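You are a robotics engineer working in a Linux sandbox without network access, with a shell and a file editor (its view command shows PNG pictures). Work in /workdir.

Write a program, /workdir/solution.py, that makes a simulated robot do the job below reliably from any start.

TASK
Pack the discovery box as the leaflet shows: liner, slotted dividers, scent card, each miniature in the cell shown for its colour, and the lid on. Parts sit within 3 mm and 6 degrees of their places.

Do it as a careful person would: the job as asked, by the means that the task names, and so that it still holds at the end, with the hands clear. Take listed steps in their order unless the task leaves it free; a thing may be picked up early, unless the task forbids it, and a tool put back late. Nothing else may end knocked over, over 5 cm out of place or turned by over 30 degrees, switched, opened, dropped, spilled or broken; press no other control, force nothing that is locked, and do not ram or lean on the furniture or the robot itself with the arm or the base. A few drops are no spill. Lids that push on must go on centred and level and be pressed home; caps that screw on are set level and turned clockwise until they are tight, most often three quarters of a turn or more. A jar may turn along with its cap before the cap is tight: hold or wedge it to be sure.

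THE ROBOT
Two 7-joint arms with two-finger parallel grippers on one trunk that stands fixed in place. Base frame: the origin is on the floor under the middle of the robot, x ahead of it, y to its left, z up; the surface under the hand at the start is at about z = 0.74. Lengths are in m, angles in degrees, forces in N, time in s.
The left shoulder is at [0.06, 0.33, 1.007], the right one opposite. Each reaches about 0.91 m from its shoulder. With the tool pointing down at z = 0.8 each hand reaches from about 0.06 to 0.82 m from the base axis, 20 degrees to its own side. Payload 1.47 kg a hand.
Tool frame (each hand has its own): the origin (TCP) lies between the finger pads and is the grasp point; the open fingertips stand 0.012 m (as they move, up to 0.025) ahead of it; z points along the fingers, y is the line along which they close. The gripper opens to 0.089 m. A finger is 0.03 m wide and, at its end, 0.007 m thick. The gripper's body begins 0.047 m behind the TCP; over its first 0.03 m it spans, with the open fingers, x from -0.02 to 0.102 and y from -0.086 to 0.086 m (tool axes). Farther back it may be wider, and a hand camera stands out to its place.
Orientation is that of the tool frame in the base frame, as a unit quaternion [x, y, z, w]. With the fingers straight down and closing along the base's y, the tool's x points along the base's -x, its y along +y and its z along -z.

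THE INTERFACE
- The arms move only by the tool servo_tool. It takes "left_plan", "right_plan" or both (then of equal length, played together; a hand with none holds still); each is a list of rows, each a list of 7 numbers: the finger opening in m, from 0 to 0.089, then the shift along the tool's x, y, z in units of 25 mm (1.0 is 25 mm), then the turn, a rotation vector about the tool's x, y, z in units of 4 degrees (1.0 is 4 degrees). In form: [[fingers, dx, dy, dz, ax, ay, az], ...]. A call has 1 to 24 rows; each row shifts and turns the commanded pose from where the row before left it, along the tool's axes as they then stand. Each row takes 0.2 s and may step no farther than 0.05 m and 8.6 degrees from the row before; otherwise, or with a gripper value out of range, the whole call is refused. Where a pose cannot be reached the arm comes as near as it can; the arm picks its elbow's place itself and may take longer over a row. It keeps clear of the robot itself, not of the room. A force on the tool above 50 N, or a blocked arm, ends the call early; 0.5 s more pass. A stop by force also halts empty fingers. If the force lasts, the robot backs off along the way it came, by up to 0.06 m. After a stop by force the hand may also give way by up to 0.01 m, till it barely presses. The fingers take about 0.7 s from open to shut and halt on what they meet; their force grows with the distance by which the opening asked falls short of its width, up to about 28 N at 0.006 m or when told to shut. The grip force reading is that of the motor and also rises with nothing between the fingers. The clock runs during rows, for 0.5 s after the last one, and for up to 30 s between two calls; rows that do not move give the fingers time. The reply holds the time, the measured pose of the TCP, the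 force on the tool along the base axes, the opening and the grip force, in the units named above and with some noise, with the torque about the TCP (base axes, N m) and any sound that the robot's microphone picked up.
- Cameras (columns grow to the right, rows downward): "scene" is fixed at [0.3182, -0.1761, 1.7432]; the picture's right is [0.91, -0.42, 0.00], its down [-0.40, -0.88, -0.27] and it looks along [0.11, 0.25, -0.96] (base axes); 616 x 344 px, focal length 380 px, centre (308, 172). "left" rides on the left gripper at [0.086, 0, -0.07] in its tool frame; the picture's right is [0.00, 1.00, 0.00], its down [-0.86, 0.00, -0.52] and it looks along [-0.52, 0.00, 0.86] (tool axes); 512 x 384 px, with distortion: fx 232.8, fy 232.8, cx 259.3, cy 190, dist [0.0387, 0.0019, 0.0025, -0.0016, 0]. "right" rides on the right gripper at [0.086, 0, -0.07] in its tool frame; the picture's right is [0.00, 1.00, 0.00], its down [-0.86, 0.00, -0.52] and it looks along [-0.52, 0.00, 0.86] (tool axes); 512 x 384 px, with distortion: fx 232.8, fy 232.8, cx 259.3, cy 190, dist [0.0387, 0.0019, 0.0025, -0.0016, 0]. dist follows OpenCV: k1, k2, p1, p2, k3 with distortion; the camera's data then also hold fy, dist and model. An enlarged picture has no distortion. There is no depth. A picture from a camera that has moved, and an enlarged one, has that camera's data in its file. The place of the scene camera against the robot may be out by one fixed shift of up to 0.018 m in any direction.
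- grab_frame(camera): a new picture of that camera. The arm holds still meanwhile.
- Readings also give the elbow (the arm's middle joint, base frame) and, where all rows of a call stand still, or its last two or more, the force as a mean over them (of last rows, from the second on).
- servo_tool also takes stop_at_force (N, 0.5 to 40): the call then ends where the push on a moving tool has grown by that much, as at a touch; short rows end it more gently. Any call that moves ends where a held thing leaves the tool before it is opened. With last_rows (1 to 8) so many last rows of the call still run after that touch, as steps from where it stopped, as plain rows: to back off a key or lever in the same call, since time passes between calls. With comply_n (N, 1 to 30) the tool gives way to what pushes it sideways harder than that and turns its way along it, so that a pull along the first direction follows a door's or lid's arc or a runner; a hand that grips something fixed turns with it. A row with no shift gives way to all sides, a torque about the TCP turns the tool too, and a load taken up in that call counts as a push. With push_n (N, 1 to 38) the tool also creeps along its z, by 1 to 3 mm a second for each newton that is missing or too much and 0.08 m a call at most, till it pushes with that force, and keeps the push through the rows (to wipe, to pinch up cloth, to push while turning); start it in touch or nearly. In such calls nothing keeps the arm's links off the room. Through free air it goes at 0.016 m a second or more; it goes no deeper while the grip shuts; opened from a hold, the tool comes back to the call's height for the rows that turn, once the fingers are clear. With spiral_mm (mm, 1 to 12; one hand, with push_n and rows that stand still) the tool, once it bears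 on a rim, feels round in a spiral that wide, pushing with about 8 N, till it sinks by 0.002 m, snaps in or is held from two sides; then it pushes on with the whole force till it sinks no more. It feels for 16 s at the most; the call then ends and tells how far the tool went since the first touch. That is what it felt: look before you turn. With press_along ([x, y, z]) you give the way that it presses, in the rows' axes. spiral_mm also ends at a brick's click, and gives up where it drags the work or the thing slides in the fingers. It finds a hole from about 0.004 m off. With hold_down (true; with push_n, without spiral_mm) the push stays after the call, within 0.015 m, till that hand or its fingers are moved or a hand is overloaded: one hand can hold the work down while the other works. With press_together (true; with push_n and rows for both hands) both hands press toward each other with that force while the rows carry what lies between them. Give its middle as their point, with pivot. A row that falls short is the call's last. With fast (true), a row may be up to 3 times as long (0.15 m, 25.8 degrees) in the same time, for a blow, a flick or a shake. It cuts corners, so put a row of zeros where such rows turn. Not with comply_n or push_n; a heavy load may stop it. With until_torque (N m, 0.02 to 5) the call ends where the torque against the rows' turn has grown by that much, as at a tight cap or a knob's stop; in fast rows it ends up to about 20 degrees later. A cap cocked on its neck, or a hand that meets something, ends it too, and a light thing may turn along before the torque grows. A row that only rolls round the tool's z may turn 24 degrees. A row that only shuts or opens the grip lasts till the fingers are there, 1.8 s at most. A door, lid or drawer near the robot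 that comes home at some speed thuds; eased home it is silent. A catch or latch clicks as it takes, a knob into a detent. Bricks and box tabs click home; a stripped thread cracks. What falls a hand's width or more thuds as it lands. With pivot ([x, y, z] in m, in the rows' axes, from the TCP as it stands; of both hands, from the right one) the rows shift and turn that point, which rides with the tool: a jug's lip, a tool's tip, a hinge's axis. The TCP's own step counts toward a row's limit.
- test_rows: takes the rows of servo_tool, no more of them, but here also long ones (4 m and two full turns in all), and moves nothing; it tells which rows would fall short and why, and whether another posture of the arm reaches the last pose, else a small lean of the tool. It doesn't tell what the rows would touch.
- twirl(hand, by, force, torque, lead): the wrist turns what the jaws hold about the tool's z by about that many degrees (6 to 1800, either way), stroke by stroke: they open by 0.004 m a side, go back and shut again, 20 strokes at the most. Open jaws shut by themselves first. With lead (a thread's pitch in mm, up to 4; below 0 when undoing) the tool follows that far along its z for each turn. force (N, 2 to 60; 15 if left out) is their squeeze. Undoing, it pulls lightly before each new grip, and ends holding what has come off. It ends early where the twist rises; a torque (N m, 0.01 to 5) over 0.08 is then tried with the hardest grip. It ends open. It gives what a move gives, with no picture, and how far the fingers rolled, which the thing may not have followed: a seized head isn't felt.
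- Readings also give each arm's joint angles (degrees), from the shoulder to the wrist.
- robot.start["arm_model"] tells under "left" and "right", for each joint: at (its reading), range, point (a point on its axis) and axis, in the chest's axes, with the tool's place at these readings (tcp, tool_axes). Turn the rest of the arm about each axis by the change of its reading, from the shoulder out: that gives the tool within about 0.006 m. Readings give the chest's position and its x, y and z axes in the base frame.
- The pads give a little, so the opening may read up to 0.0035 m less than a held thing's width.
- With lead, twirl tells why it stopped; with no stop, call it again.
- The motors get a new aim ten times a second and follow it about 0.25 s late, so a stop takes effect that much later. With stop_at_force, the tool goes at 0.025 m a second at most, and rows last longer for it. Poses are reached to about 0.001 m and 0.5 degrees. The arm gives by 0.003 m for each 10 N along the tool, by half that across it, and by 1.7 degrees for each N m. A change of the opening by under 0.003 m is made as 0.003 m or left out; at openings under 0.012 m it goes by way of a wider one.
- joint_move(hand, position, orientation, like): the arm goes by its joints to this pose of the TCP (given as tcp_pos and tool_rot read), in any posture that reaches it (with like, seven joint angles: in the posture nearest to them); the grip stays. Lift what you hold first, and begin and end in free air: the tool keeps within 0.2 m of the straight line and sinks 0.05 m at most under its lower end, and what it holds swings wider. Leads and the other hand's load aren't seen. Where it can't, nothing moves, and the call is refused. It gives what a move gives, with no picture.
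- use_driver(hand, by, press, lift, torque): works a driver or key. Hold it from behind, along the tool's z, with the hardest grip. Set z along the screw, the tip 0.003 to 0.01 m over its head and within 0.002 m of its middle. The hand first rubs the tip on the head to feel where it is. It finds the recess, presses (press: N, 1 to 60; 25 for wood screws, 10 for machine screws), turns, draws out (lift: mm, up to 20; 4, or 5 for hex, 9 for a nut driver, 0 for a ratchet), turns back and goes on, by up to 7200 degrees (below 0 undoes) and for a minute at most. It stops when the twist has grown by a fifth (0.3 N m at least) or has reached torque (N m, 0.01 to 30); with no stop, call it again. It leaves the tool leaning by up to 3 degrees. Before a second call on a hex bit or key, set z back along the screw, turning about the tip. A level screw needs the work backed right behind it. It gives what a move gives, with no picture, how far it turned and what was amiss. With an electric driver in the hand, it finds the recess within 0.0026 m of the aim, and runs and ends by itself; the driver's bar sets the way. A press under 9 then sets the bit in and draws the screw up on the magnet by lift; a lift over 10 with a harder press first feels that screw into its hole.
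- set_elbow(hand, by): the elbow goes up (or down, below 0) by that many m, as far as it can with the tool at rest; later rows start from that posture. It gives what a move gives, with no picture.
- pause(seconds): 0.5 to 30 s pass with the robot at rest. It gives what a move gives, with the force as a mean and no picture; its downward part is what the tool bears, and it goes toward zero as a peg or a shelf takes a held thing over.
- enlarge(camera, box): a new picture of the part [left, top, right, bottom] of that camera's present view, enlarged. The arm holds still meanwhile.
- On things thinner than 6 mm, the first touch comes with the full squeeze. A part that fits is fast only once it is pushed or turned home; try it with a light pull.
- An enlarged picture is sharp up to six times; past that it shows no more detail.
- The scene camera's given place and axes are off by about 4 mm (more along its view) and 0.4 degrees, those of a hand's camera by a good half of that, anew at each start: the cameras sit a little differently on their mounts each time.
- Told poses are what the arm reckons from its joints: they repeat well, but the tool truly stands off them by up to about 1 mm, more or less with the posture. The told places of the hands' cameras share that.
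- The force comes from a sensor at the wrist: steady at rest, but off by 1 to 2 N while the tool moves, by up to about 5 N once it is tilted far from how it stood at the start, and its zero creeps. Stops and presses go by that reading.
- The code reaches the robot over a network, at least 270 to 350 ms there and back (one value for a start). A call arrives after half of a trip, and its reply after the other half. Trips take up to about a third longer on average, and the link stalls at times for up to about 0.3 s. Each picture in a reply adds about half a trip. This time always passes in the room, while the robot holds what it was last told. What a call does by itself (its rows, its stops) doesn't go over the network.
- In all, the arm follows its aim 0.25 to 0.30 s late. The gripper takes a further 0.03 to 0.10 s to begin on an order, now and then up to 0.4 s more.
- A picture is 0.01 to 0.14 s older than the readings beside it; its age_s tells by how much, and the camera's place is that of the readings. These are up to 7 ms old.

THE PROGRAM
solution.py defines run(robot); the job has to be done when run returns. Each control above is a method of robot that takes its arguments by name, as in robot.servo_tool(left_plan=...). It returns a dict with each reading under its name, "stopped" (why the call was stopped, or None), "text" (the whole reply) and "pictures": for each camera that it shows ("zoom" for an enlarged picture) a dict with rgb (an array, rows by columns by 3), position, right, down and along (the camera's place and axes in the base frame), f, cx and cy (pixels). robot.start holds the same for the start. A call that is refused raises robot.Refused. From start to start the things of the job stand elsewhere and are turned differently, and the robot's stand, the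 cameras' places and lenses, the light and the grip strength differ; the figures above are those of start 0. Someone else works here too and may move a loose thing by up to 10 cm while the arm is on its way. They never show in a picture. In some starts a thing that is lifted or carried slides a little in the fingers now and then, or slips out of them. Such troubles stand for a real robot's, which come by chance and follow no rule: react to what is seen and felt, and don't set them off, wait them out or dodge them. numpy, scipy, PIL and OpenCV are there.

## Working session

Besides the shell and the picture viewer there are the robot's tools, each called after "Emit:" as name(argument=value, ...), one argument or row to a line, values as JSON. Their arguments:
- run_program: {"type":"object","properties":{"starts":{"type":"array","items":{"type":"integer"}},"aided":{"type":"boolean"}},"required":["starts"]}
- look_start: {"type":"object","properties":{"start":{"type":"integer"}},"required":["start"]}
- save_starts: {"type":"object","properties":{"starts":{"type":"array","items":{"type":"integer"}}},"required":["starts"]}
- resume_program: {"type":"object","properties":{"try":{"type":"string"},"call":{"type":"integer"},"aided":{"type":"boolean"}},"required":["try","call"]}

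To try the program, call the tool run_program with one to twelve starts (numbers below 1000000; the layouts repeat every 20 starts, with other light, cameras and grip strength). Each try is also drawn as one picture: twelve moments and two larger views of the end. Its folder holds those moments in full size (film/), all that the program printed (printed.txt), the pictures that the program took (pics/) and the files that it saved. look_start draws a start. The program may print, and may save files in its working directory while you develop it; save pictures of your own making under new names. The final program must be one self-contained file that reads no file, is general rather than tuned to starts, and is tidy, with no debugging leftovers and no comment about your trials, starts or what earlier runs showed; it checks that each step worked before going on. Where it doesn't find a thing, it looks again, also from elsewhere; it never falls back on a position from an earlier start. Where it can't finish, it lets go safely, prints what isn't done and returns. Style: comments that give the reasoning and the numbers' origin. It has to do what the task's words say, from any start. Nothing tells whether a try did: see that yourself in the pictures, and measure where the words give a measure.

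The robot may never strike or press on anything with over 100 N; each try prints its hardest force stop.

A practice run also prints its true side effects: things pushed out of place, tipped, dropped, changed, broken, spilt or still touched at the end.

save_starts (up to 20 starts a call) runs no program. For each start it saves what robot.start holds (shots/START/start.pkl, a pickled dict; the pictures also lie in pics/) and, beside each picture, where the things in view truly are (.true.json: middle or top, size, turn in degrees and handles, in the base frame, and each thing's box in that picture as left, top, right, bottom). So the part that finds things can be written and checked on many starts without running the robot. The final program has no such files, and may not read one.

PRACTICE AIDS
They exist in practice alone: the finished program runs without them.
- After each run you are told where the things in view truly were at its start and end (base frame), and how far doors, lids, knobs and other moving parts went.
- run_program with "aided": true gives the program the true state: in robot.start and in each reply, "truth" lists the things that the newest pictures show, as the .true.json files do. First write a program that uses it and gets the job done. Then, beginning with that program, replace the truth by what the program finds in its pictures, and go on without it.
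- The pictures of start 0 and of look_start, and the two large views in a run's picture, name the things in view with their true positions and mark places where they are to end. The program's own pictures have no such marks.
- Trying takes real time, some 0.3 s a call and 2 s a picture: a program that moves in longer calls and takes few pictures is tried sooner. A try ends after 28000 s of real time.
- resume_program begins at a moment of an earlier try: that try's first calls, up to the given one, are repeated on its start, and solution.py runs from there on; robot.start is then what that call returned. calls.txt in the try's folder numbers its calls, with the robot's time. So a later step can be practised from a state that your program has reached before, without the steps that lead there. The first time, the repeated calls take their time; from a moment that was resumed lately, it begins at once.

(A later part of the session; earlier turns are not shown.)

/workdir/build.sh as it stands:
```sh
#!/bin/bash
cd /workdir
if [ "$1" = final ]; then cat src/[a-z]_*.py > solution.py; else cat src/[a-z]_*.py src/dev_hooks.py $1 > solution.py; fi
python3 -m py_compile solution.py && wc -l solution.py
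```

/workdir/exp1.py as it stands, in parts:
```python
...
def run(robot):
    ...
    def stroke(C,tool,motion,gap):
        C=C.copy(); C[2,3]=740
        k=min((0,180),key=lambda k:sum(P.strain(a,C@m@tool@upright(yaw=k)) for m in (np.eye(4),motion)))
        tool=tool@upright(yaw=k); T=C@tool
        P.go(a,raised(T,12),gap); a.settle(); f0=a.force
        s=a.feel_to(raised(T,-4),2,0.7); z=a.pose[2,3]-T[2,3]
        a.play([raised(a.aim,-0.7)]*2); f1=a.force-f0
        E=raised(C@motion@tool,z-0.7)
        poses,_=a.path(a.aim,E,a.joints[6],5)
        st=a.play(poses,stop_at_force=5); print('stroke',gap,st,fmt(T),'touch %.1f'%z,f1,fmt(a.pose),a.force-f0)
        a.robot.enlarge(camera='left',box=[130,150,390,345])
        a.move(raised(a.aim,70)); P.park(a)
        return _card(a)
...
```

```bash
cd /workdir && sed -n 431,860p src/e_job.py
```

```text
class Planner(Lookout):
    """Choosing the arm, the grip and the way round in which a part goes into its seat."""

    def best_seat(self, arm, shape, grip, seat):
        """The easiest of a seat's equal turns for a grip, as (strain, turned seat)."""
        options = []
        for k in range(shape.symmetry):
            turned = seat @ upright(yaw=360 * k / shape.symmetry)
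            cost = self.strain(arm, self.base.pose @ turned @ grip)
            if isinstance(shape, Miniature):
                # Next to the card there is room only for fingers that close along it.
                across = abs((turned @ grip)[1, 1])
                cost += np.inf if seat[1, 3] > 30 and across > 0.3 else across * (1 - across) * 4
            options.append((cost, turned))
        return cheapest(options)

    def direct_plans(self, thing, T, seat):
        """All ways to take a thing from T to a seat in one go, as (cost, arm, grip). A lean adds
        reach, but beyond 20 degrees the fingers would not clear the cells."""
        for arm, lean in itertools.product(self.arms, thing.shape.leans[:3]):
            for grip in thing.shape.grips(lean):
                cost = self.effort(arm, thing, T, grip)
                if cost < np.inf:
                    yield cost + self.best_seat(arm, thing.shape, grip, seat)[0] + (lean / 10) ** 2, arm, grip

    def free_spots(self, thing, count):
        """Places of bare wood with room for a thing and the fingers; those first that both arms
        reach well."""
        room = np.linalg.norm(np.ptp(thing.shape.extent, axis=0)) / 2 + 22
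        spots = self.bare[self.table.inset(self.bare) > room]
        for other in self.around(thing):
            spots = spots[other.inset(spots) < -room]
        chosen = []
        for spot in spots[np.argsort(np.linalg.norm(spots - (450, 0, TABLE), axis=1))]:
            if len(chosen) < count and all(np.linalg.norm(spot - other) > 60 for other in chosen):
                chosen.append(spot)
        return chosen

    def relay_plans(self, thing, grips, attitudes, onward):
        """Ways to set a thing down on a free spot for a new grip, as (cost, arm, grip, place).
        onward(place) is what the rest will cost from there."""
        picks = sorted(((self.effort(arm, thing, thing.pose, grip) + extra, arm, grip)
                        for arm in self.arms for extra, grip in grips), key=lambda pick: pick[0])
        for spot, heading in itertools.product(self.free_spots(thing, 10), range(0, 360, 45)):
            for equals in attitudes:
                places = [upright(*spot, heading) @ attitude for attitude in equals]
                cost, *plan = cheapest((cost + self.effort(arm, thing, place, grip), arm, grip, place)
                                       for cost, arm, grip in picks[:24] if cost < np.inf
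                                       for place in places)
                if cost < np.inf:
                    yield cost + onward(places[0]), *plan

    def second_grips(self, shape, grip):
        """The grips by which the other hand can take over a plate that is held by `grip`."""
        return [other for other in shape.top_grips()
                if hands_fit(grip, shape.span(grip) + 8, other, 16)]

    def meetings(self, giver, taker):
        """Ways for the taker to get the giver's plate, as (cost, giver's pose, taker's pose). The
        hands meet in front of the robot, each pointing away from its own side."""
        shape, held = giver.load.shape, inverse(giver.load.local)
        for grip in self.second_grips(shape, held):
            apart = unit(grip[:3, 2] - held[:3, 2])
            aligned = np.eye(4)
            aligned[:3, :3] = Rotation.align_vectors([giver.mirror * Y], [apart])[0].as_matrix()
            for yaw, pitch in itertools.product(range(-60, 61, 30), range(0, 360, 20)):
                T = (upright(450, 0, TABLE + 210, yaw) @ pose(turn=(0, pitch, 0)) @ aligned
                     @ pose(-shape.extent.mean(0)))
                hands = (giver, T @ held), (taker, T @ grip)
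                yield (sum(self.strain(arm, tool) + (1 + tool[2, 2]) ** 2 for arm, tool in hands)
                       + abs(grip[0, 3]) / 20 + abs(yaw) / 100, T @ held, T @ grip)

    def plan(self, thing, seat):
        """Which arm takes a thing by which grip, and the place on the table where it has to be
        set down for a new grip (None if it can go straight to its seat)."""
        shape = thing.shape
        if thing in self.plates and thing.carrier is None:
            plans = [(self.effort(arm, thing, thing.pose, grip)
                      + (self.best_seat(arm, shape, grip, seat)[0] if shape.suits(grip) else 3), arm, grip, None)
                     for grip in shape.fallen_grips() if shape.suits(grip) or self.second_grips(shape, grip)
                     for arm in self.arms]
        elif isinstance(shape, Miniature) and tilt_of(thing.pose) > 12:
            # It is stood up at once if a grip allows that, else first laid down a better way round.
            def onward(place):
                return 0 if tilt_of(place) < 1 else 4 + min(
                    self.effort(arm, thing, place, grip) for arm in self.arms
                    for grip in shape.fallen_grips() if grip[2, 2] < -0.5)
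            plans = list(self.relay_plans(
                thing, [(0, grip) for grip in shape.fallen_grips()],
                [[np.eye(4)], [shape.lying @ upright(yaw=90 * k) for k in range(4)]], onward))
        else:
            plans = [(*plan, None) for plan in self.direct_plans(thing, thing.pose, seat)]
            if cheapest(plans)[0] > 2.5 and not isinstance(shape, Plate):
                @cache
                def from_spot(x, y):
                    return 2 + cheapest(self.direct_plans(thing, upright(x, y, TABLE), seat))[0]
                plans += self.relay_plans(
                    thing, [(lean / 50, grip) for lean in shape.leans for grip in shape.grips(lean)],
                    [[np.eye(4)]], lambda place: from_spot(*place[:2, 3]))
        cost, *plan = cheapest(plans)
        if cost == np.inf:
            raise Lost(f"the {thing.name} is out of reach")
        return plan

    def likely_arms(self, thing, seat):
        """The arms, the one that will probably take the thing first."""
        plans = list(self.direct_plans(thing, thing.pose, seat))
        return sorted(self.arms, key=lambda arm: min(
            [cost for cost, by, _ in plans if by is arm]
            + [9 + np.linalg.norm(thing.pose[:3, 3] - arm.shoulder)]))


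# ---------------------------------------------------------------- the job

# The seats leave 0.5 to 1 of play, about what the arm errs by: where it is blocked, try beside.
# The camera is least sure along the tool's x, so that way comes first.
NUDGES = np.array([(0, 0), (0, 0), (-0.8, 0), (0.8, 0), (0, 0.8), (0, -0.8), (-1.6, 0), (1.6, 0),
                   (1.2, 1.2), (-1.2, -1.2), (1.2, -1.2), (-1.2, 1.2)])


class Packer(Planner):
    def pick(self, arm, thing, grip):
        """Come down with the fingers 4.5 clear on each side, shut them and lift."""
        T, width = thing.pose @ grip, thing.shape.span(grip)
        up = unit(Z - T[2, 1] * T[:3, 1])  # as near to the vertical as the pads allow
        top = max(thing.corners()[:, 2].max(), TABLE + 62)  # nothing else stands higher than that
        hover = max(top + 8 - apply(T, hand_points(OPEN if width > 50 else width))[:, 2].min(), 20)
        self.go(arm, pose(hover * up) @ T, opening=width + 9)
        thing.settled, thing.taken_from = False, thing.pose
        beyond = thing.shape.beyond(grip)
        if arm.feel_to(T, 4, 2.5) > 2:
            arm.mishaps.append(T)
            arm.move(pose(hover * up) @ T)
            raise Trouble(f"the fingers met something above the {thing.name}")
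        if beyond:
            arm.feel_to(T @ pose((0, 0, beyond)), 2, 0.6)
        arm.grip(0)
        if not -3.5 < arm.gap - width < 1.5 or arm.gap < 0.5:
            arm.grip(max(arm.gap, width) + 8)
            arm.move(pose(hover * up) @ T)
            raise Trouble(f"the fingers missed the {thing.name}")
        # The pads centre and square it; only the hand's error along them stays.
        error = inverse(arm.pose) @ T
        thing.local = pose(error[:3, 3] * (1, 0, 1), turn_of(error) * Y) @ inverse(grip)
        thing.carrier, arm.load, arm.load_width = arm, thing, arm.gap
        if arm.feel_to(raised(arm.aim, 20), 10, 4):
            raise Trouble(f"the {thing.name} did not come free")

    def hand_over(self, giver):
        """Pass a plate to the other hand, which takes it by its upper edge. Returns that arm."""
        thing, shape = giver.load, giver.load.shape
        taker, = (arm for arm in self.arms if arm is not giver)
        self.go(giver, raised(giver.aim, max(CARRY - giver.aim[2, 3], 0)))
        if giver.load_width > 20:  # held by its edges it may have tipped, and its face shows well
            view = giver.picture(thing.corners(8))
            thing.pose = fit([view], shape, thing.pose, (1.5, 0.5, 1.5, 8, 3, 0.5),
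                             giver.pose @ pose((0, 0, finger_tip(giver.gap)))).pose
            if slots_show([view], shape, thing.pose) < -0.1:
                thing.pose = thing.pose @ shape.upside_down
        cost, *poses = cheapest(self.meetings(giver, taker))
        if cost == np.inf:
            raise Trouble(f"the other hand has no room to take the {thing.name}")
        self.go(giver, poses[0])
        T = giver.pose @ inverse(poses[0]) @ poses[1]
        grip, ready = inverse(thing.pose) @ T, T @ pose((0, 0, -45))
        taker.mishaps.append(T)
        self.travel(taker, ready, opening=16)
        if taker.feel_to(T, 3, 2.5) < 2:
            taker.grip(0)
        if not 0.5 < taker.gap < 4:
            taker.grip(16)
            taker.move(ready)
            giver.grip(0)
            raise Trouble(f"the {taker.side} hand missed the {thing.name}")
        taker.mishaps.pop()
        giver.let_go(taker)
        thing.local, taker.load, taker.load_width = inverse(grip), thing, taker.gap
        giver.grip(giver.gap + 10)
        giver.move(giver.aim @ pose((0, 0, -60)))
        return taker

    def release(self, arm, carrier):
        arm.let_go(carrier)
        arm.grip(arm.gap + 6.5)
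        arm.move(raised(arm.aim, 30))

    def set_down(self, arm, place):
        thing = arm.load

        def at(height):
            return raised(place, height) @ inverse(thing.local)
        self.go(arm, at(70))
        if arm.feel_to(at(16), 4, 4):  # it may hang lower than is known, but not by that much
            arm.move(at(70))
            self.bare = self.bare[np.linalg.norm(self.bare - place[:3, 3], axis=1) > 70]
            raise Trouble(f"the spot for the {thing.name} is not free")
        arm.feel_to(at(-8), 3, 1)
        self.release(arm, None)
        thing.pose, thing.settled = place, tilt_of(place) < 1

    def put_aside(self, arm):
        """Set the load down, the way it hangs, on whatever free spot the hand reaches, or else
        where it came from."""
        thing, grip = arm.load, inverse(arm.load.local)
        attitudes = [np.eye(4)]
        if isinstance(thing.shape, Miniature):
            attitudes += [thing.shape.lying @ upright(yaw=90 * k) for k in range(4)]
        places = [(self.effort(arm, thing, place, grip) + tilt_of(place) / 30, place)
                  for spot in self.free_spots(thing, 12) for heading in range(0, 360, 30)
                  for place in upright(*spot, heading) @ attitudes]
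        self.set_down(arm, cheapest(places + [(20, thing.taken_from)])[1])

    def line_up(self, arm, seat, doubtful):
        """Hover over the seat and measure both it and the load. Returns the seat as it is used."""
        thing, shape = arm.load, arm.load.shape
        for _ in range(3):
            cost, turned = self.best_seat(arm, shape, inverse(thing.local), seat)
            if cost == np.inf:
                raise Trouble(f"the seat of the {thing.name} is out of this hand's reach")

            def hover():  # 10 over the card's top
                foot = self.base.pose @ turned
                return raised(foot, TABLE + 72 - foot[2, 3]) @ inverse(thing.local)
            self.go(arm, hover() @ pose(shape.peek))
            arm.settle()
            view = self.measure_base(arm)
            if view:
                self.measure_held(arm, view if shape.wide else self.view_of_load(arm), doubtful)
                arm.move(hover())
                return turned
            self.locate(self.base, self.arms)
        raise Trouble(f"the {self.base.name} does not show under the {thing.name}")

    def lower(self, arm, home):
        """Feel down along the seat's own axis; a box with one corner on the mat leans by over a
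        degree. Returns how far above home the load has stopped."""
        shape, axis = arm.load.shape, self.base.pose[:3, 2]
        stop = shape.stop_short(inverse(arm.load.local))

        def at(height):
            return pose(height * axis) @ home

        def height():
            return (arm.pose[:3, 3] - home[:3, 3]) @ axis

        def tipped(unloaded):
            """If only the liner's far wall meets the rim, 1.6 N tip it in the fingers. That is too
            little for a stop, but shows in the mean force at rest."""
            arm.settle()
            return arm.force[2] - unloaded[2] > 1
        arm.move(at(shape.mouth + 10))
        arm.settle()
        unloaded = arm.force
        if arm.feel_to(at(shape.mouth - 6), 4, 0.8) or (arm.load is self.liner and tipped(unloaded)):
            return height()
        if arm.feel_to(at(max(stop, 4)), 5, 2) < 1.5:
            for force in (shape.push, shape.push + 3):
                if height() > stop + 2:
                    arm.feel_to(at(stop or -6), force, 0.7)
        return height()

    def insert(self, arm, seat):
        """Set the load into its seat, and let go if it has got there."""
        thing, shape = arm.load, arm.load.shape
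        for attempt, nudge in enumerate(NUDGES * (1.5 if shape.wide else 1)):
            turned = self.line_up(arm, seat, doubtful=attempt > 1)
            height = self.lower(arm, self.base.pose @ turned @ inverse(thing.local) @ upright(*nudge))
            # What is well in is pushed the rest of the way: if it were wedged, pulling it out
            # would lift its seat. The mat lies 4 under the box's floor, so without a floor the
            # box has been moved.
            if -3 < height < max(shape.loose, 2.5) and (shape.wide or self.measure_base(arm)):
                self.release(arm, self.base)
                thing.local = turned
                if shape.loose and height > 2:
                    self.press(arm, thing, height)
                return
            # A slide in the fingers runs nearly along the camera's line of sight and is easily
            # missed, but where the load has met the rim or the floor tells how low it hangs.
            slid = height - shape.mouth if height > shape.mouth - 3.5 else height if height < 14 else 0
            thing.pose = raised(thing.pose, -slid)
            arm.feel_to(pose((shape.mouth + 10 + slid - height) * self.base.pose[:3, 2]) @ arm.aim, 10, 4)
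        raise Trouble(f"the {thing.name} does not go in")

    def press(self, arm, thing, height):
        """Push a thing home with shut fingers, harder if it stays more than 2 proud."""
        grip = min(thing.shape.grips(0), key=lambda grip: sum(difference(thing.pose @ grip, arm.aim)))
        T = raised(thing.pose @ grip, thing.shape.reach_down(grip))
        for force in (5, 10, 15):
            arm.move(raised(T, height + 12), opening=0)
            arm.feel_to(raised(T, -6), force, 1)
            height = arm.pose[2, 3] - T[2, 3]
            arm.move(raised(T, height + 30))
            if height < 2:
                break
        if not -3 < height < 15:  # it is not in its seat, or only loosely
            thing.ride_on(None)
            raise Trouble(f"the {thing.name} has not gone home")
        if height > 2.5:
            raise Lost(f"the {thing.name} is stuck {height:.0f} mm proud")

    def is_seated(self, shape, T, seat):
        """Whether T is within 2.5 mm and 5 degrees of a seat, one way round or another."""
        return any(is_near(T, self.base.pose @ seat @ upright(yaw=turn), 2.5, 5)
                   for turn in range(0, 360, 360 // shape.symmetry))

    def fetch(self, thing, seat):
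        """Find a thing and take it, with a grip that will do for its seat. Returns the arm, or
        None if the thing is found in its seat."""
        for _ in range(5):
            arms = self.likely_arms(thing, seat)
            if thing.carrier is self.rack:
                self.locate_in_rack(thing, arms)
            elif isinstance(thing.shape, Miniature):
                self.locate_miniature(thing, arms)
            elif thing.settled and thing not in self.plates:
                self.locate(thing, arms)
            else:
                self.locate_fallen(thing, seat)
            if self.is_seated(thing.shape, thing.pose, seat):
                thing.ride_on(self.base)
                return None
            arm, grip, place = self.plan(thing, seat)
            self.pick(arm, thing, grip)
            if place is None:
                return arm
            self.set_down(arm, place)
        raise Trouble(f"the {thing.name} gives no grip that suits its seat")

    def pack(self, thing, seat):
        """Fetch a thing and set it into its seat, starting afresh after each trouble."""
        for _ in range(8):
            try:
                if thing.carrier in self.arms and thing not in self.plates:
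                    self.put_aside(thing.carrier)
                arm = thing.carrier if thing.carrier in self.arms else self.fetch(thing, seat)
                if arm and thing in self.plates and not thing.shape.suits(inverse(thing.local)):
                    arm = self.hand_over(arm)
                if arm:
                    self.insert(arm, seat)
                return
            except Dropped as trouble:
                print(f"Trouble: {trouble}.")
                thing.pose = upright(*thing.pose[:2, 3], TABLE, yaw_of(thing.pose))
            except Lost:
                raise
            except Trouble as trouble:
                print(f"Trouble: {trouble}.")
        raise Lost(f"the {thing.name} could not be packed")

    def prepare(self):
        """Find everything, read the leaflet and calibrate. Returns the cells' colours."""
        for arm in self.arms[::-1]:
            self.park(arm)
        if self.survey() and self.survey(40) and (missing := self.survey(-40)):
            raise Lost(f"not found: {', '.join(missing)}")
        colours = insist(self.read_leaflet)
        for arm in self.arms[::-1]:
            insist(self.calibrate, arm)
        return colours

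    def check_cells(self, colours):
        """Look into the box and pack again any miniature whose cap does not show in its cell."""
        views = self.look_round(self.liner.middle + 30 * Z, 230, 70, 3)
        for colour, cell in zip(colours, CELLS):
            thing = self.miniatures[colour]
            if cap_shows(views, colour, thing.pose) < 0.5:
                print(f"The {thing.name} does not show in its cell; looking again.")
                thing.ride_on(None)
                self.pack(thing, upright(*cell))

    def pack_level(self, thing, seat):
        """Pack the liner or the lid and look at it. Either only gets down and lies level if all
        its walls have gone past the rim below, and then it is centred to 1."""
        self.pack(thing, seat)
        result = fit(self.look_round(thing.middle, 250, 85, 2), thing.shape, thing.pose, thing.shape.spread)
        off = inverse(self.base.pose @ seat) @ result.pose
        if result.matched < 0.75 or not -4 < off[2, 3] < 2 or tilt_of(off) > 2:
            thing.ride_on(None)
            raise Trouble(f"the {thing.name} does not show in its place")

    def work(self):
        colours = self.prepare()
        insist(self.locate, self.box, self.arms)
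        # The box takes the liner either way round; the card's side goes where it is easy to reach.
        seats = [upright(yaw=yaw) @ upright(0, -Liner.offset, Box.floor) for yaw in (0, 180)]
        insist(self.pack_level, self.liner, min(seats, key=lambda seat: min(
            self.strain(self.left, self.box.pose @ seat @ upright(0, 56) @ grip)
            for grip in CARD.grips(0))))
        # From now on the liner is what is measured, and the box goes with it.
        self.liner.ride_on(None)
        self.box.ride_on(self.liner)
        self.base = self.liner
        half = Liner.pitch / 2
        seats = (upright(0, half), upright(0, -half), upright(half, yaw=90), upright(-half, yaw=90),
                 upright(0, np.mean(Liner.pocket)))
        for plate, seat in zip(self.plates, seats):
            self.pack(plate, seat)
        for colour, cell in zip(colours, CELLS):
            self.pack(self.miniatures[colour], upright(*cell))
        self.check_cells(colours)
        insist(self.pack_level, self.lid, upright(0, Liner.offset, Box.height - Box.floor))

    def unpacked(self):
        liner = [] if self.base is self.liner else [self.liner]
        return liner + [thing for thing in (*self.plates, *self.miniatures.values(), self.lid)
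                        if thing.carrier is not self.liner]

    def withdraw(self):
        """Leave with empty hands, well clear of everything."""
        for arm in sorted(self.arms, key=lambda arm: not arm.load):
            with contextlib.suppress(Trouble):
                if arm.load:
                    insist(self.put_aside, arm)
                self.park(arm)


def run(robot):
    packer = Packer(robot)
    try:
        packer.work()
        print("The box is packed and closed.")
    except (Trouble, robot.Refused) as trouble:
        names = ", ".join(thing.name for thing in packer.unpacked())
        print(f"Not done: {trouble}." + (f" Not packed: {names}." if names else ""))
    packer.withdraw()
```

```bash
cd /workdir && cat src/c_vision.py
```

```text
# ---------------------------------------------------------------- pictures and outline fitting

# Mixes of R, G, B, of which the best counts. "maroon" and "yellow" are near zero on wood, so
# shadows barely show in them. "black" is for dark grey against wood, white or maroon.
CHANNEL_MIX = {"light": [(0, 0.3, 0.7)], "maroon": [(1, -1.3, 0)], "yellow": [(0.5, 0.5, -1.6)],
               "black": [(-0.8, -0.2, 0), (-1, 1, 0)]}
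CHANNELS = [*CHANNEL_MIX, "any"]

# Hue, half its range, and the ranges of saturation and of brightness (wood is 1), as measured
# in pictures balanced on the table's wood. The first nine are the miniatures' colours.
COLOURS = {
    "red": (2, 10, 0.42, 2, 0.62, 9), "orange": (24, 8, 0.52, 2, 0.7, 9),
    "yellow": (45, 8, 0.52, 2, 0.7, 9), "green": (112, 28, 0.24, 2, 0.4, 9),
    "teal": (180, 22, 0.26, 2, 0.45, 9), "blue": (228, 18, 0.3, 2, 0.45, 9),
    "purple": (272, 24, 0.24, 2, 0.4, 9), "pink": (337, 16, 0.2, 0.5, 0.78, 9),
    "white": (0, 360, -1, 0.17, 0.8, 9),
    "maroon": (352, 18, 0.17, 2, 0.2, 0.95), "gold": (40, 10, 0.52, 2, 0.3, 9),
    "black": (0, 360, -1, 2, -1, 0.42), "charcoal": (0, 360, -1, 0.35, -1, 0.44),
    "wood": (35, 10, 0.22, 0.5, 0.55, 9),     "mat": (0, 360, -1, 0.15, 0.35, 0.75)}
SCENTS = list(COLOURS)[:9]
WOOD = np.array([1, 0.85, 0.64])  # its colour where paper comes out neutral


def wood_in(rgb):
    """The colour that the table's wood has in a wide picture, or None if it shows too little."""
    hue, saturation, value = cv2.split(cv2.cvtColor(rgb.astype(np.float32) / 255, cv2.COLOR_RGB2HSV))
    wooden = (abs(hue - 40) < 13) & (abs(saturation - 0.4) < 0.15) & (value > 0.3)
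    return np.median(rgb[wooden], 0) if wooden.mean() > 0.05 else None


class View:
    """A picture without distortion, with the pose of its camera and the solids that are known
    to stand in the way."""

    def __init__(self, picture, mount_error=np.eye(4), solids=(), wood=180 * WOOD):
        self.rgb = picture["rgb"]
        self.focal = np.array([picture["f"], picture.get("fy", picture["f"])], float)
        self.centre = np.array([picture["cx"], picture["cy"]], float)
        if picture.get("dist") is not None:
            K = np.array([[self.focal[0], 0, self.centre[0]], [0, self.focal[1], self.centre[1]],
                          [0, 0, 1]])
            self.rgb = cv2.undistort(self.rgb, K, np.array(picture["dist"], float))
        axes = np.column_stack([picture[k] for k in ("right", "down", "along")])
        self.told = pose(1000 * np.array(picture["position"]),
                         np.degrees(Rotation.from_matrix(axes).as_rotvec()))
        self.pose = self.told @ mount_error
        self.solids, self.wood = list(solids), wood
        self.smooth = cv2.GaussianBlur(self.rgb.astype(np.float32), (0, 0), 0.6)
        self.image = self.smooth * (180 / max(float(np.percentile(self.smooth.max(2), 85)), 20))

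    @property
    def eye(self):
        return self.pose[:3, 3]

    def project(self, points):
        c = apply(inverse(self.pose), points)
        return c[..., :2] / np.maximum(c[..., 2:], 1) * self.focal + self.centre

    def inside(self, pixels, margin=0):
        size = np.array(self.rgb.shape[1::-1])
        return np.all((pixels >= margin) & (pixels <= size - 1 - margin), axis=-1)

    def sample(self, image, points):
        """The image's values at an array (rows x columns x 3) of points."""
        return cv2.remap(image, self.project(points).astype(np.float32), None, cv2.INTER_LINEAR)

    @cached_property
    def open(self):
        """1 where the picture shows the room rather than the hand or what it holds."""
        return cv2.erode(self.unhidden(self.solids), np.ones((5, 5)))

    def unhidden(self, solids):
        """1 where the picture shows none of the solids."""
        height, width = self.rgb.shape[:2]
        pixels = np.dstack(np.meshgrid(np.arange(1, width, 3), np.arange(1, height, 3)))
        rays = np.dstack([(pixels - self.centre) / self.focal, np.ones(pixels.shape[:2])])
        free = ~hidden(apply(self.pose, 600 * rays.reshape(-1, 3)), self.eye, solids)
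        free = cv2.resize(free.reshape(rays.shape[:2]).astype(np.float32), (width, height))
        return cv2.erode(free * self.rgb.any(2), np.ones((3, 3)))

    @cached_property
    def hsv(self):
        return cv2.cvtColor((self.smooth * WOOD / self.wood).astype(np.float32), cv2.COLOR_RGB2HSV)


def likeness(hsv, colour, shaded=False):
    """From 0 to 1, how well pixels have a colour; the borders of its ranges are soft. The ranges
    are for faces that look up; `shaded` lets in flanks too, except where they would be just grey."""
    middle, reach, palest, deepest, darkest, lightest = COLOURS[colour]
    darkest *= 1 if not shaded else 0.75 if colour == "white" else 0.4
    hue, saturation, value = np.moveaxis(hsv, -1, 0)
    margins = [(reach - abs(wrap(hue - middle))) / 4, (saturation - palest) / 0.08,
               (deepest - saturation) / 0.08, (value - darkest) / 0.1, (lightest - value) / 0.1]
    return np.clip(np.minimum.reduce(margins) + 0.5, 0, 1).astype(np.float32)


class TableMap:
    """Views laid over each other on a level grid, to spot things by their colour patterns."""
    cell = 2.0

    def __init__(self, views, low, high):
        self.views, self.layers = views, {}
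        x, y = np.meshgrid(*(np.arange(a, b, self.cell) for a, b in zip(low, high)))
        self.points = np.dstack([x, y, np.full(x.shape, TABLE)])

    def layer(self, colour, height):
        """In what share of the views the points at this height have the colour."""
        if (colour, height) not in self.layers:
            points, total, seen = self.points + height * Z, 0, 0
            for view in self.views:
                # Glare pales what is seen from straight above, and flat views smear it.
                slope = np.linalg.norm((points - view.eye)[..., :2], axis=2) / (view.eye[2] - TABLE)
                weight = np.interp(slope, (0.1, 0.3, 1, 1.5), (0.3, 1, 1, 0))
                weight *= view.sample(view.open, points)
                total += weight * view.sample(likeness(view.hsv, colour), points)
                seen += weight
            self.layers[colour, height] = (total / np.maximum(seen, 0.2)).astype(np.float32)
        return self.layers[colour, height]

    def spot(self, shape, allowed, turns):
        """The pose where the shape's pattern fits best, and its score: about 1 for a clear find."""
        reach = np.ceil((np.abs(shape.extent[:, 0]).max() * 1.2 + 35) / self.cell)
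        x, y = np.meshgrid(*2 * [np.arange(-reach, reach + 1) * self.cell])
        best = (None, -np.inf)
        for yaw in turns:
            cos, sin = np.cos(np.radians(yaw)), np.sin(np.radians(yaw))
            kernels = {}
            for weight, colour, height, region in shape.pattern:
                mask = region(cos * x + sin * y, cos * y - sin * x)
                kernels[colour, height] = kernels.get((colour, height), 0) + weight * mask / mask.sum()
            score = sum(cv2.filter2D(self.layer(*key), -1, kernel) for key, kernel in kernels.items())
            score[~allowed] = -np.inf
            cell = np.unravel_index(score.argmax(), score.shape)
            if score[cell] > best[1]:
                best = (upright(*self.points[cell], yaw), score[cell])
        return best


class Edges:
    """The visible edge samples of a shape at pose T in one view, and the contrast that the
    picture shows across each of them, up to `reach` mm to either side."""

    def __init__(self, view, shape, T, reach):
        table = np.array(shape.outline(apply(inverse(T), view.eye))).reshape(-1, 12)
        points = apply(T, table[:, :3])
        along, inward = table[:, 3:6] @ T[:3, :3].T, table[:, 6:9] @ T[:3, :3].T
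        across = unit(np.cross(along, points - view.eye))
        across *= np.where(np.sum(across * inward, 1) < 0, -1, 1)[:, None]
        points -= across * table[:, 11:]
        solids = view.solids + [(T, solid) for solid in shape.solids]
        keep = view.inside(view.project(points), 4) & ~hidden(points, view.eye, solids)
        self.points, self.across, table = points[keep], across[keep], table[keep]
        self.view, self.count = view, int(keep.sum())
        if not self.count:
            return
        self.pixel = np.median(apply(inverse(view.pose), self.points)[:, 2]) / view.focal[0]
        self.step = self.pixel / 2
        half = int(reach / self.step) + 4
        self.offsets = np.arange(-half + 1, half) * self.step
        line = self.points[:, None] + np.outer(np.arange(-half, half + 1), self.step)[None] \
            * self.across[:, None]
        profile = sum(view.sample(view.image, line + k * self.pixel * along[keep][:, None])
                      for k in (-1.5, 0, 1.5)) / 3
        slope = profile[:, 2:] - profile[:, :-2]
        self.contrast = np.linalg.norm(slope, axis=2) / 1.7
        for index, mixes in enumerate(CHANNEL_MIX.values()):
            rows = table[:, 9] == index
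            self.contrast[rows] = (slope[rows] @ np.transpose(mixes)).max(2) * table[rows, 10:11]

    def rates(self, pivot):
        """How far each sample moves across its edge per mm and degree of motion about `pivot`."""
        turn = np.radians(np.cross(self.points - pivot[:3, 3], self.across))
        return np.hstack([self.across @ pivot[:3, :3], turn @ pivot[:3, :3]])

    def votes(self, blur):
        """Contrast squashed to 0..1, so that no strong stray edge outvotes several true ones."""
        strength = np.maximum(self.contrast, 0)
        votes = ndimage.maximum_filter1d(strength / (strength + 8), 1 + 2 * int(blur / self.step), 1)
        return ndimage.gaussian_filter1d(votes, max(0.5 * blur / self.step, 0.5), 1)

    def nearest(self, reach):
        """Offset to each sample's best edge, and whether it stands out from the grain."""
        c = self.contrast
        peak = np.zeros(c.shape, bool)
        peak[:, 1:-1] = (c[:, 1:-1] >= c[:, 2:]) & (c[:, 1:-1] > c[:, :-2]) & (c[:, 1:-1] > 2.5)
        merit = peak * np.sqrt(np.abs(c)) * np.exp(-(self.offsets / reach) ** 2)
        j = np.clip(merit.argmax(1), 1, c.shape[1] - 2)
        rows = np.arange(self.count)
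        left, top, right = c[rows, j - 1], c[rows, j], c[rows, j + 1]
        fine = np.clip(0.5 * (left - right) / np.minimum(left - 2 * top + right, -1e-6), -1, 1)
        return self.offsets[j] + fine * self.step, peak[rows, j]


class Fit:
    """A fitted pose; `matched` is the share of the outline that lies on edges in the pictures."""

    def __init__(self, T, matched=0.0, count=0):
        self.pose, self.matched, self.count = T, matched, count
        self.merit = matched * count / (count + 20)  # a few samples match too easily


def moved_about(pivot, motion):
    return pivot @ pose(motion[:3], motion[3:]) @ inverse(pivot)


def search_grid(views, shape, T, pivot, spread):
    """The best start for a fit, from a grid over the three least certain freedoms."""
    seen = [e for e in (Edges(view, shape, T, 0) for view in views) if e.count]
    if not seen:
        return T
    lever = np.percentile(np.abs(np.vstack([e.rates(pivot) for e in seen])), 85, axis=0)
    span = 2.5 * spread * lever
    blur = max(span.max() / 10, 0.4)
    axes = [np.zeros(1)] * 6
    for k in np.argsort(-span)[:3]:
        axes[k] = np.linspace(-2.5, 2.5, 1 + 2 * int(np.ceil(1.5 * span[k] / blur))) * spread[k]
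    grid = np.array(list(itertools.product(*axes)))
    score = np.zeros(len(grid))
    for edges in (Edges(e.view, shape, T, 2.5 * span.max() + 1) for e in seen):
        votes = edges.votes(blur)
        for rates, row in zip(edges.rates(pivot), votes):
            score += np.interp(grid @ rates, edges.offsets, row, left=0, right=0)
    score *= 1 - 0.01 * np.sum((grid / spread) ** 2, 1)
    return moved_about(pivot, grid[score.argmax()]) @ T


def refine(views, shape, T, guess, spread, pivot):
    """Pull the outline from T onto the nearest edges, with ever shorter reach."""
    for reach in (2.0, 1.4, 1.0, 0.7, 0.5, 0.5):
        rates, offsets, scales, count = [], [], [], 0
        for view in views:
            scale = max(reach, 2 * np.linalg.norm(T[:3, 3] - view.eye) / view.focal[0])
            edges = Edges(view, shape, T, 1.5 * scale)
            count += edges.count
            if edges.count:
                offset, found = edges.nearest(scale)
                rates.append(edges.rates(pivot)[found])
                offsets.append(offset[found])
                scales.append(np.full(found.sum(), scale))
        if count < 8:
            return Fit(guess)
        J, offset, scale = np.vstack(rates), np.concatenate(offsets), np.concatenate(scales)
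        so_far = inverse(pivot) @ T @ inverse(guess) @ pivot
        state, motion = np.r_[so_far[:3, 3], turn_of(so_far)], np.zeros(6)
        for _ in range(4):
            # Neighbouring samples err together, so each counts as good to 0.7 only.
            weight = 1 / (0.7 * (1 + (2 * (offset - J @ motion) / scale) ** 2)) ** 2
            motion = np.linalg.solve(J.T @ (J * weight[:, None]) + np.diag(spread ** -2.0),
                                     J.T @ (weight * offset) - state / spread ** 2)
        T = moved_about(pivot, motion) @ T
    return Fit(T, np.sum(np.abs(offset - J @ motion) < 0.6 * scale) / count, count / len(views))


def fit(views, shape, guess, spread, pivot=None, thorough=True):
    """Fit a shape's outline to the views. `spread` is how far (one sigma, in shift and turn about
    `pivot`) the true pose may be from the guess."""
    spread = np.array(spread, float)
    pivot = guess if pivot is None else pivot
    best = refine(views, shape, search_grid(views, shape, guess, pivot, spread), guess, spread, pivot)
    # A rim has two edges, and a side may have caught on the wrong one: shake it loose.
    for shake in np.vstack([np.diag(spread), -np.diag(spread)]) * 2:
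        if thorough and best.matched < 0.95:
            other = refine(views, shape, moved_about(pivot, shake) @ best.pose, guess, spread, pivot)
            best = other if other.merit > best.merit + 0.02 else best
    return best


def fit_turned(views, shape, guesses, spread, pivot=None):
    """The best fit from several guesses."""
    rough = max((fit(views, shape, guess, spread, pivot, thorough=False) for guess in guesses),
                key=lambda result: result.merit)
    return fit(views, shape, rough.pose, spread, pivot)


def fit_mount(views, shape, guess):
    """The offset of the camera that took the views of a thing on the table or the mat, and the
    thing's place; None if they disagree. Each view alone puts the thing off by that offset,
    turned as the camera was."""
    alone = [fit([view], shape, guess, (3, 3, 3, 1, 1, 1.5)) for view in views]
    good = [(view, result.pose) for view, result in zip(views, alone) if result.matched > 0.8]
    if len(good) < 4:
        return None
    # Least squares for the place and the offset; each equation is divided by its sigma.
    rows = [np.hstack([np.eye(3), -view.pose[:3, :3]]) for view, _ in good]
    rows = np.vstack(rows + [np.eye(6)[3:] / 3.5, np.eye(6)[2:3] / 0.7])
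    values = np.concatenate([T[:3, 3] for _, T in good] + [np.zeros(3), [(TABLE + 1) / 0.7]])
    solution = np.linalg.lstsq(rows, values, rcond=None)[0]
    if np.abs(rows @ solution - values)[:-4].max() > 2:
        return None
    return pose(solution[3:]), upright(*solution[:3], yaw_of(good[0][1]))


def colour_blobs(views, colour, points):
    """For a solid grid of points 3 apart, how well the views agree on a small blob of a colour."""
    shares, seen = [], 0
    flat = points.reshape(len(points), -1, 3)
    for view in views:
        open_ = view.sample(view.open, flat)
        shares.append(open_ * view.sample(likeness(view.hsv, colour), flat) + 0.3 * (1 - open_))
        seen += open_
    hull = (np.prod(shares, 0) ** (2 / len(views)) * (seen > 1.5)).reshape(points.shape[:3])
    return ndimage.gaussian_filter(hull, 2.5) - 1.5 * ndimage.gaussian_filter(hull, 8)


def cap_shows(views, colour, T):
    """From 0 to 1, how well the two best views show a colour where the cap of a miniature at T
    would be; glare or the card may spoil a third."""
    points = apply(T, [list(itertools.product((-3, 3), (-3, 3), (48, 54)))])
    shares = [view.sample(likeness(view.hsv, colour, True), points).mean() for view in views]
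    return sum(sorted(shares)[-2:]) / 2


class Patch:
    """The colours that a view shows round a point, at 2 mm a pixel."""
    grid = np.dstack(np.meshgrid(*2 * [np.arange(-40, 41)]))

    def __init__(self, view, point, colour):
        self.toward = unit(view.eye - point)
        right = unit(np.cross(self.toward, view.pose[:3, 1]))
        self.axes = np.column_stack([right, np.cross(self.toward, right)]) / 2
        points = point + self.grid @ (4 * self.axes.T)
        self.open = view.sample(view.open, points)
        self.layers = [self.open * view.sample(likeness(view.hsv, c, True), points)
                       for c in (colour, "white")]

    def scores(self, shape, R, shifts):
        """How well the shape, turned by R and with its middle so shifted, explains the patch."""
        masks = np.zeros((3, 49, 49), np.float32)  # its colour, white, and all of it
        toward = self.toward @ R
        faces = sorted(shape.faces, key=lambda face: face[2].mean(0) @ toward)
        for layer, normal, corners in faces:
            # Glass that is seen at a flat angle mirrors the table instead of showing the core.
            weight = 1 if normal is None else np.clip((normal @ toward - 0.3) / 0.4, 0, 1)
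            pixels = 16 * (24 + (corners - shape.middle * Z) @ R.T @ self.axes)
            hull = cv2.convexHull(pixels.astype(np.int32))
            for k, mask in enumerate(masks):
                if weight or k == 2:
                    cv2.fillConvexPoly(mask, hull, float(k == 2 or weight * (k == layer)), shift=4)
        halo = cv2.dilate(masks[2], np.ones((7, 7))) - masks[2]
        score = (cv2.filter2D(self.layers[0], -1, masks[0] - 0.5 * halo)
                 + cv2.filter2D(self.layers[1], -1, 1.5 * masks[1])
                 - cv2.filter2D(self.open, -1, 0.35 * (masks[0] + 1.5 * masks[1])))
        return ndimage.map_coordinates(score, (40 + shifts @ self.axes).T[::-1], order=1)


def fit_fallen(views, shape, point):
    """Fit a miniature in any attitude within 30 of a point. Its colours, tried in all attitudes
    about 15 degrees apart, give the likeliest poses; its edges decide between them."""
    patches = [Patch(view, point, shape.colour) for view in views]
    shifts = np.array(list(itertools.product(np.arange(-30, 31, 3.0), repeat=3)))
    shifts = shifts[shifts[:, 2] + point[2] > TABLE + shape.half - 3]
    found = []
    for tilt, roll in itertools.product((0, 20, 40, 60, 75, 90, 105, 125, 150, 180), (0, 30, 60)):
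        for heading in np.linspace(0, 360, int(24 * np.sin(np.radians(tilt))) + 1, endpoint=False):
            T = upright(yaw=heading) @ pose(turn=(0, tilt, 0)) @ upright(yaw=roll)
            score = sum(patch.scores(shape, T[:3, :3], shifts) for patch in patches)
            level = tilt == 0 or (tilt, roll) == (90, 0)
            found.append((-score.max() * (1.1 if level else 1),
                          pose(point + shifts[score.argmax()]) @ T @ upright(z=-shape.middle)))
    # From above, its colours hardly tell how a standing one is turned.
    standing = [found[0][1] @ upright(yaw=turn) for turn in shape.guesses]
    fits = [fit_turned(views, shape, standing, (2, 2, 2, 1.5, 1.5, 5), found[0][1] @ upright(z=45))]
    fits += [fit(views, shape, T, (1.5, 1.5, 1.5, 5, 5, 8), T @ upright(z=25), thorough=rank < 3)
             for rank, (_, T) in enumerate(sorted(found, key=lambda option: option[0])[:8])]
    best = max(fits[1:], key=lambda result: result.merit)
    best = fit(views, shape, best.pose, (1, 1, 1, 3, 3, 4), best.pose @ upright(z=25))
    return best if best.merit > fits[0].merit + 0.05 else fits[0]



class ColourSpace:
    """A solid grid that tells how well the views agree on a colour at each point: up to 0.4 for
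    it and down to -0.6 against it. A view has no say where the `things` hide the point, and none
    in favour where the colour may be theirs or lie beyond what is `on_table`."""

    def __init__(self, views, middle, radius, cell, things, on_table):
        self.views, self.cell, self.things, self.layers = views, cell, things, {}
        self.low = np.r_[middle[:2] - radius, TABLE - 2.5 * cell]
        axes = map(np.arange, self.low, (*middle[:2] + radius, TABLE + 110), 3 * [cell])
        self.points = np.stack(np.meshgrid(*axes, indexing="ij"), -1)
        self.solids = [solid for thing in things for solid in thing.solids()]
        flat = self.points.reshape(-1, 3)
        self.clear = [~hidden(flat, view.eye, self.solids) for view in views]
        self.plain = [on_table(view.eye + (flat - view.eye) * (TABLE - view.eye[2])
                               / (flat[:, 2:] - view.eye[2])) for view in views]
        self.free = (flat[:, 2] > TABLE - cell) & on_table(flat)
        for T, (low, high) in self.solids:
            local = apply(inverse(T), flat)
            self.free &= np.maximum(low - local, local - high).max(1) > -1.5

    def layer(self, colour):
        if colour not in self.layers:
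            alike = [(thing.pose, solid + [[-1], [1]]) for thing in self.things
                     if colour in thing.shape.colours for solid in thing.shape.bulk]
            rows, total = self.points.reshape(len(self.points), -1, 3), 0
            for view, clear, plain in zip(self.views, self.clear, self.plain):
                shown, telling, like = (view.sample(image, rows).ravel() for image in (
                    view.open, view.unhidden(alike), likeness(view.hsv, colour, colour != "white")))
                total += clear * shown * np.minimum(like - 0.6, 0.4 * plain * telling)
            self.layers[colour] = np.where(self.free, total / len(self.views), -0.6)
        return self.layers[colour]

    def agreement(self, colour, points):
        """The mean over the last axis of an array of points."""
        cells = np.moveaxis(((points - self.low) / self.cell + 0.5).astype(int), -1, 0)
        return self.layer(colour)[np.ravel_multi_index(cells, self.points.shape[:3], "clip")].mean(-1)

    def search(self, shape, apart):
        """The likeliest poses of a shape that lie `apart`, the best first. Random attitudes are
        hung on points of its first colour; the best then climb by ever smaller random steps."""
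        def rate(R, places):
            score = sum(weight * self.agreement(colour, (marks - middle) @ R.transpose(0, 2, 1) + places[:, None])
                        for weight, colour, marks in shape.marks)
            return np.where(R[:, 2, 2] < shape.least_upright, -1, score)
        chance, middle = np.random.default_rng(0), shape.extent.mean(0)
        _, colour, marks = shape.marks[0]
        odds = np.maximum(self.layer(colour), 1e-3) ** 2
        R = Rotation.from_quat(chance.normal(size=(60000, 4))).as_matrix()
        places = (chance.choice(self.points.reshape(-1, 3), len(R), p=odds / odds.sum())
                  - np.einsum("nij,nj->ni", R, chance.choice(marks, len(R)) - middle))
        best = np.argsort(-rate(R, places))[:200]
        for step in np.geomspace(10, 1, 25):
            steps = chance.normal(0, step, (200 * 40, 6)) * (chance.random((200 * 40, 6)) < 0.5)
            steps[::40] = 0
            R = np.repeat(R[best], 40, 0) @ Rotation.from_rotvec(np.radians(steps[:, 3:])).as_matrix()
            places = np.repeat(places[best], 40, 0) + steps[:, :3]
            scores = rate(R, places)
            best = scores.reshape(200, 40).argmax(1) + 40 * np.arange(200)
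        chosen = []
        for k in best[np.argsort(-scores[best])]:
            if all(np.linalg.norm(places[k] - places[j]) > apart for j in chosen):
                chosen.append(k)
        return [pose(places[k], turn_of(R[k])) @ pose(-middle) for k in chosen]


def fit_loose(space, shape, seeds):
    """Fit a shape in any attitude, from where its colours put it and from the seeds: places where
    it may well stand although little of its colour would show. Other things have such edges too,
    so the colour counts toward the merit."""
    views, middle, (_, colour, marks) = space.views, pose(shape.extent.mean(0)), shape.marks[0]
    starts = [*seeds, *space.search(shape, 5)[:8]]
    twins = [thing for thing in space.things if thing.shape is shape]
    for view in views:
        view.solids = view.solids + space.solids

    def attempt(T, spread, thorough):
        result = fit(views, shape, T, spread, T @ middle, thorough)
        points = apply(result.pose, marks)
        expected = any(is_near(result.pose, seed, 10, 10) for seed in seeds)
        result.merit += 0.6 * max(space.agreement(colour, points), 0.2 if expected else -1)
        if any(np.median([twin.distance(point) for point in points]) < 3 for twin in twins):
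            result.merit = 0
        return result
    best = max((attempt(T @ upright(yaw=turn), (3.5, 2, 2, 5, 2, 2), False)
                for T in starts for turn in shape.guesses), key=lambda result: result.merit)
    return max(best, attempt(best.pose, (1.5, 1, 1, 3, 1, 1), True), key=lambda result: result.merit)


def slots_show(views, shape, T):
    """How clearly the slots show in a divider at T: above zero if they are where they belong,
    below if they are in its other half."""
    total = 0
    for view, half in itertools.product(views, (-1, 1)):
        heights = shape.height / 2 + half * shape.slotted * np.arange(3, 15.0)
        lines = apply(T, [[(x + dx, 0, z) for dx in np.arange(-4, 4.1, 1)]
                          for x in (-Liner.pitch / 2, Liner.pitch / 2) for z in heights])
        rgb = view.sample(view.image, lines)
        sides = (rgb[:, :1] + rgb[:, -1:]) / 2
        contrast = (np.linalg.norm(rgb[:, 3:6] - sides, axis=2).max(1)
                    - np.linalg.norm(rgb[:, 0] - sides[:, 0], axis=1))
        shown = view.inside(view.project(lines[:, 4]), 8) & ~hidden(lines[:, 4], view.eye, view.solids)
        facing = abs(unit(view.eye - T[:3, 3]) @ T[:3, 1])
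        total += half * facing * np.mean(shown * np.clip(contrast / 10 - 1, -0.5, 1))
    return total
```

```bash
cd /workdir && sed -i 's/st=a.play(poses,stop_at_force=5)/st=a.play(poses)/' exp1.py && cat exp0.py exp1.py > /tmp/x.py && ./build.sh /tmp/x.py && ls runs | tail -8
```

```text
2351 solution.py
031_start710
031_start715
032_start715
033_start715
034_start715
035_start715
036_start715
037_start715
```

Emit:
resume_program(
  try="036_start715",
  call=184,
  aided=true,
)

```text
start 715: the program crashed; ended at 713 s after 69 calls; force stops 1, the hardest at 50 N; side effects: mini cedar is still touched; picture: runs/038_start715/film.png
truly, at the start (base frame, m): discovery box middle [0.534, -0.142, 0.757], turned 158.0 degrees; grooved liner middle [0.692, 0.238, 0.76], turned 95.0 degrees; black divider middle [0.369, 0.231, 0.77], turned -96.0 degrees; yellow divider middle [0.429, 0.225, 0.77], turned -96.0 degrees; black divider middle [0.399, 0.228, 0.77], turned -96.0 degrees; yellow divider middle [0.459, 0.221, 0.77], turned -96.0 degrees; scent card middle [0.488, 0.218, 0.773], turned -96.0 degrees; red miniature middle [0.485, 0.035, 0.77], turned 132.0 degrees; orange miniature middle [0.567, -0.474, 0.768], turned 99.0 degrees; yellow miniature middle [0.574, -0.292, 0.768], turned 63.0 degrees; green miniature middle [0.543, -0.409, 0.768], turned 82.0 degrees; teal miniature middle [0.332, -0.06, 0.768], turned 117.0 degrees; blue miniature middle [0.356, -0.134, 0.768], turned -27.0 degrees; purple miniature middle [0.468, -0.321, 0.768], turned 76.0 degrees; pink miniature middle [0.385, 0.087, 0.768], turned 169.0 degrees; white miniature middle [0.744, -0.352, 0.768], turned 144.0 degrees
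truly, at the end (base frame, m): discovery box middle [0.551, -0.195, 0.756], turned -161.0 degrees; grooved liner middle [0.55, -0.194, 0.765], turned 19.0 degrees; black divider middle [0.546, -0.181, 0.763], turned 19.0 degrees; yellow divider middle [0.567, -0.191, 0.763], turned -71.0 degrees; black divider middle [0.557, -0.212, 0.763], turned 19.0 degrees; yellow divider middle [0.535, -0.202, 0.763], turned -72.0 degrees; scent card middle [0.534, 0.092, 0.741], turned -90.0 degrees; red miniature middle [0.498, 0.034, 0.773], turned 131.0 degrees; orange miniature middle [0.567, -0.474, 0.768], turned 99.0 degrees; yellow miniature middle [0.574, -0.292, 0.768], turned 63.0 degrees; green miniature middle [0.543, -0.409, 0.768], turned 82.0 degrees; teal miniature middle [0.332, -0.06, 0.768], turned 117.0 degrees; blue miniature middle [0.356, -0.134, 0.768], turned -27.0 degrees; purple miniature middle [0.468, -0.321, 0.768], turned 76.0 degrees; pink miniature middle [0.421, -0.02, 0.77], turned 169.0 degrees; white miniature middle [0.744, -0.352, 0.768], turned 144.0 degrees
oke 0 None [568.0 185.0 764.4 yaw -180.0 tilt 0.0] touch 0.2 [-0.8  0.4  2.5] [567.9 161.7 764.5 yaw 179.9 tilt 0.4] [-0.7  2.2  3.3]
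   card [0.568, 0.112, 0.741] -90.0 90 c 18
stroke 66 None [568.0 112.0 758.2 yaw -90.0 tilt 0.0] touch 1.9 [-0.7  0.2  2.2] [568.1 111.5 760.6 yaw 167.8 tilt 0.2] [-0.3 -0.2  4.6]
   card [0.573, 0.112, 0.741] -125.0 90 c 28
stroke 0 None [604.0 156.2 764.4 yaw -35.0 tilt 0.0] touch 0.2 [-0.3 -0.1  2.3] [535.4 56.6 766.4 yaw -34.5 tilt 0.7] [2.9 4.8 6. ]
   card [0.548, 0.099, 0.741] -108.0 90 c 40
stroke 0 None [564.7 150.4 764.4 yaw 162.0 tilt 0.0] touch 0.1 [-0.5  0.3  2.4] [528.1 35.9 766.6 yaw 162.2 tilt 0.5] [0.6 8.4 9.1]
   card [0.54, 0.096, 0.741] -99.0 90 c 50
stroke 0 None [548.4 149.3 764.4 yaw 171.0 tilt 0.0] touch -0.1 [-0.4  0.2  2.4] [505.9 -127.3 766.5 yaw 171.1 tilt 0.5] [0.3 7.3 7.8]
   card [0.534, 0.092, 0.741] -90.0 90 c 62
left 180 0 inf [561.7 60.0 758.9 yaw 90.0 tilt 42.0] [-0.67  0.   -0.74] [-0. -1.  0.]
left 180 180 inf [561.7 60.0 758.9 yaw -90.0 tilt 42.0] [-0.67  0.   -0.74] [-0.  1.  0.]
left 0 0 0.8015708694702366 [506.3 60.0 758.9 yaw -90.0 tilt 42.0] [ 0.67  0.   -0.74] [-0.  1. -0.]
left 0 180 0.08884077888580913 [506.3 60.0 758.9 yaw 90.0 tilt 42.0] [ 0.67  0.   -0.74] [ 0. -1.  0.]
right 180 0 inf [561.7 60.0 758.9 yaw 90.0 tilt 42.0] [-0.67  0.   -0.74] [-0. -1.  0.]
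right 180 180 inf [561.7 60.0 758.9 yaw -90.0 tilt 42.0] [-0.67  0.   -0.74] [-0.  1.  0.]
right 0 0 0.26667886502598137 [506.3 60.0 758.9 yaw -90.0 tilt 42.0] [ 0.67  0.   -0.74] [-0.  1. -0.]
right 0 180 1.2829206109226559 [506.3 60.0 758.9 yaw 90.0 tilt 42.0] [ 0.67  0.   -0.74] [ 0. -1.  0.]
26.64225940309514 [-9.7, 27.2, 47.6, 134.5, -111.4, 40.7, 39.7]
   card [0.534, 0.092, 0.741] -90.0 90 c 68
Traceback (most recent call last):
  File "solution.py", line 2349, in run
    a.move(*ps[2:],speed=5); a.robot.grab_frame(camera=a.side);_card(a)
    ~~~~~~^^^^^^^^^^^^^^^^^
  File "solution.py", line 1274, in move
    raise Short(f"the {self.side} hand did not arrive ({stopped or f'{off:.0f} mm short'})")
<run_path>.Short: the left hand did not arrive (stopped in row 8 (left hand): the force on the tool passed its limit at 50 N (the readings are from after the stop); the commanded pose is now the measured one)
```

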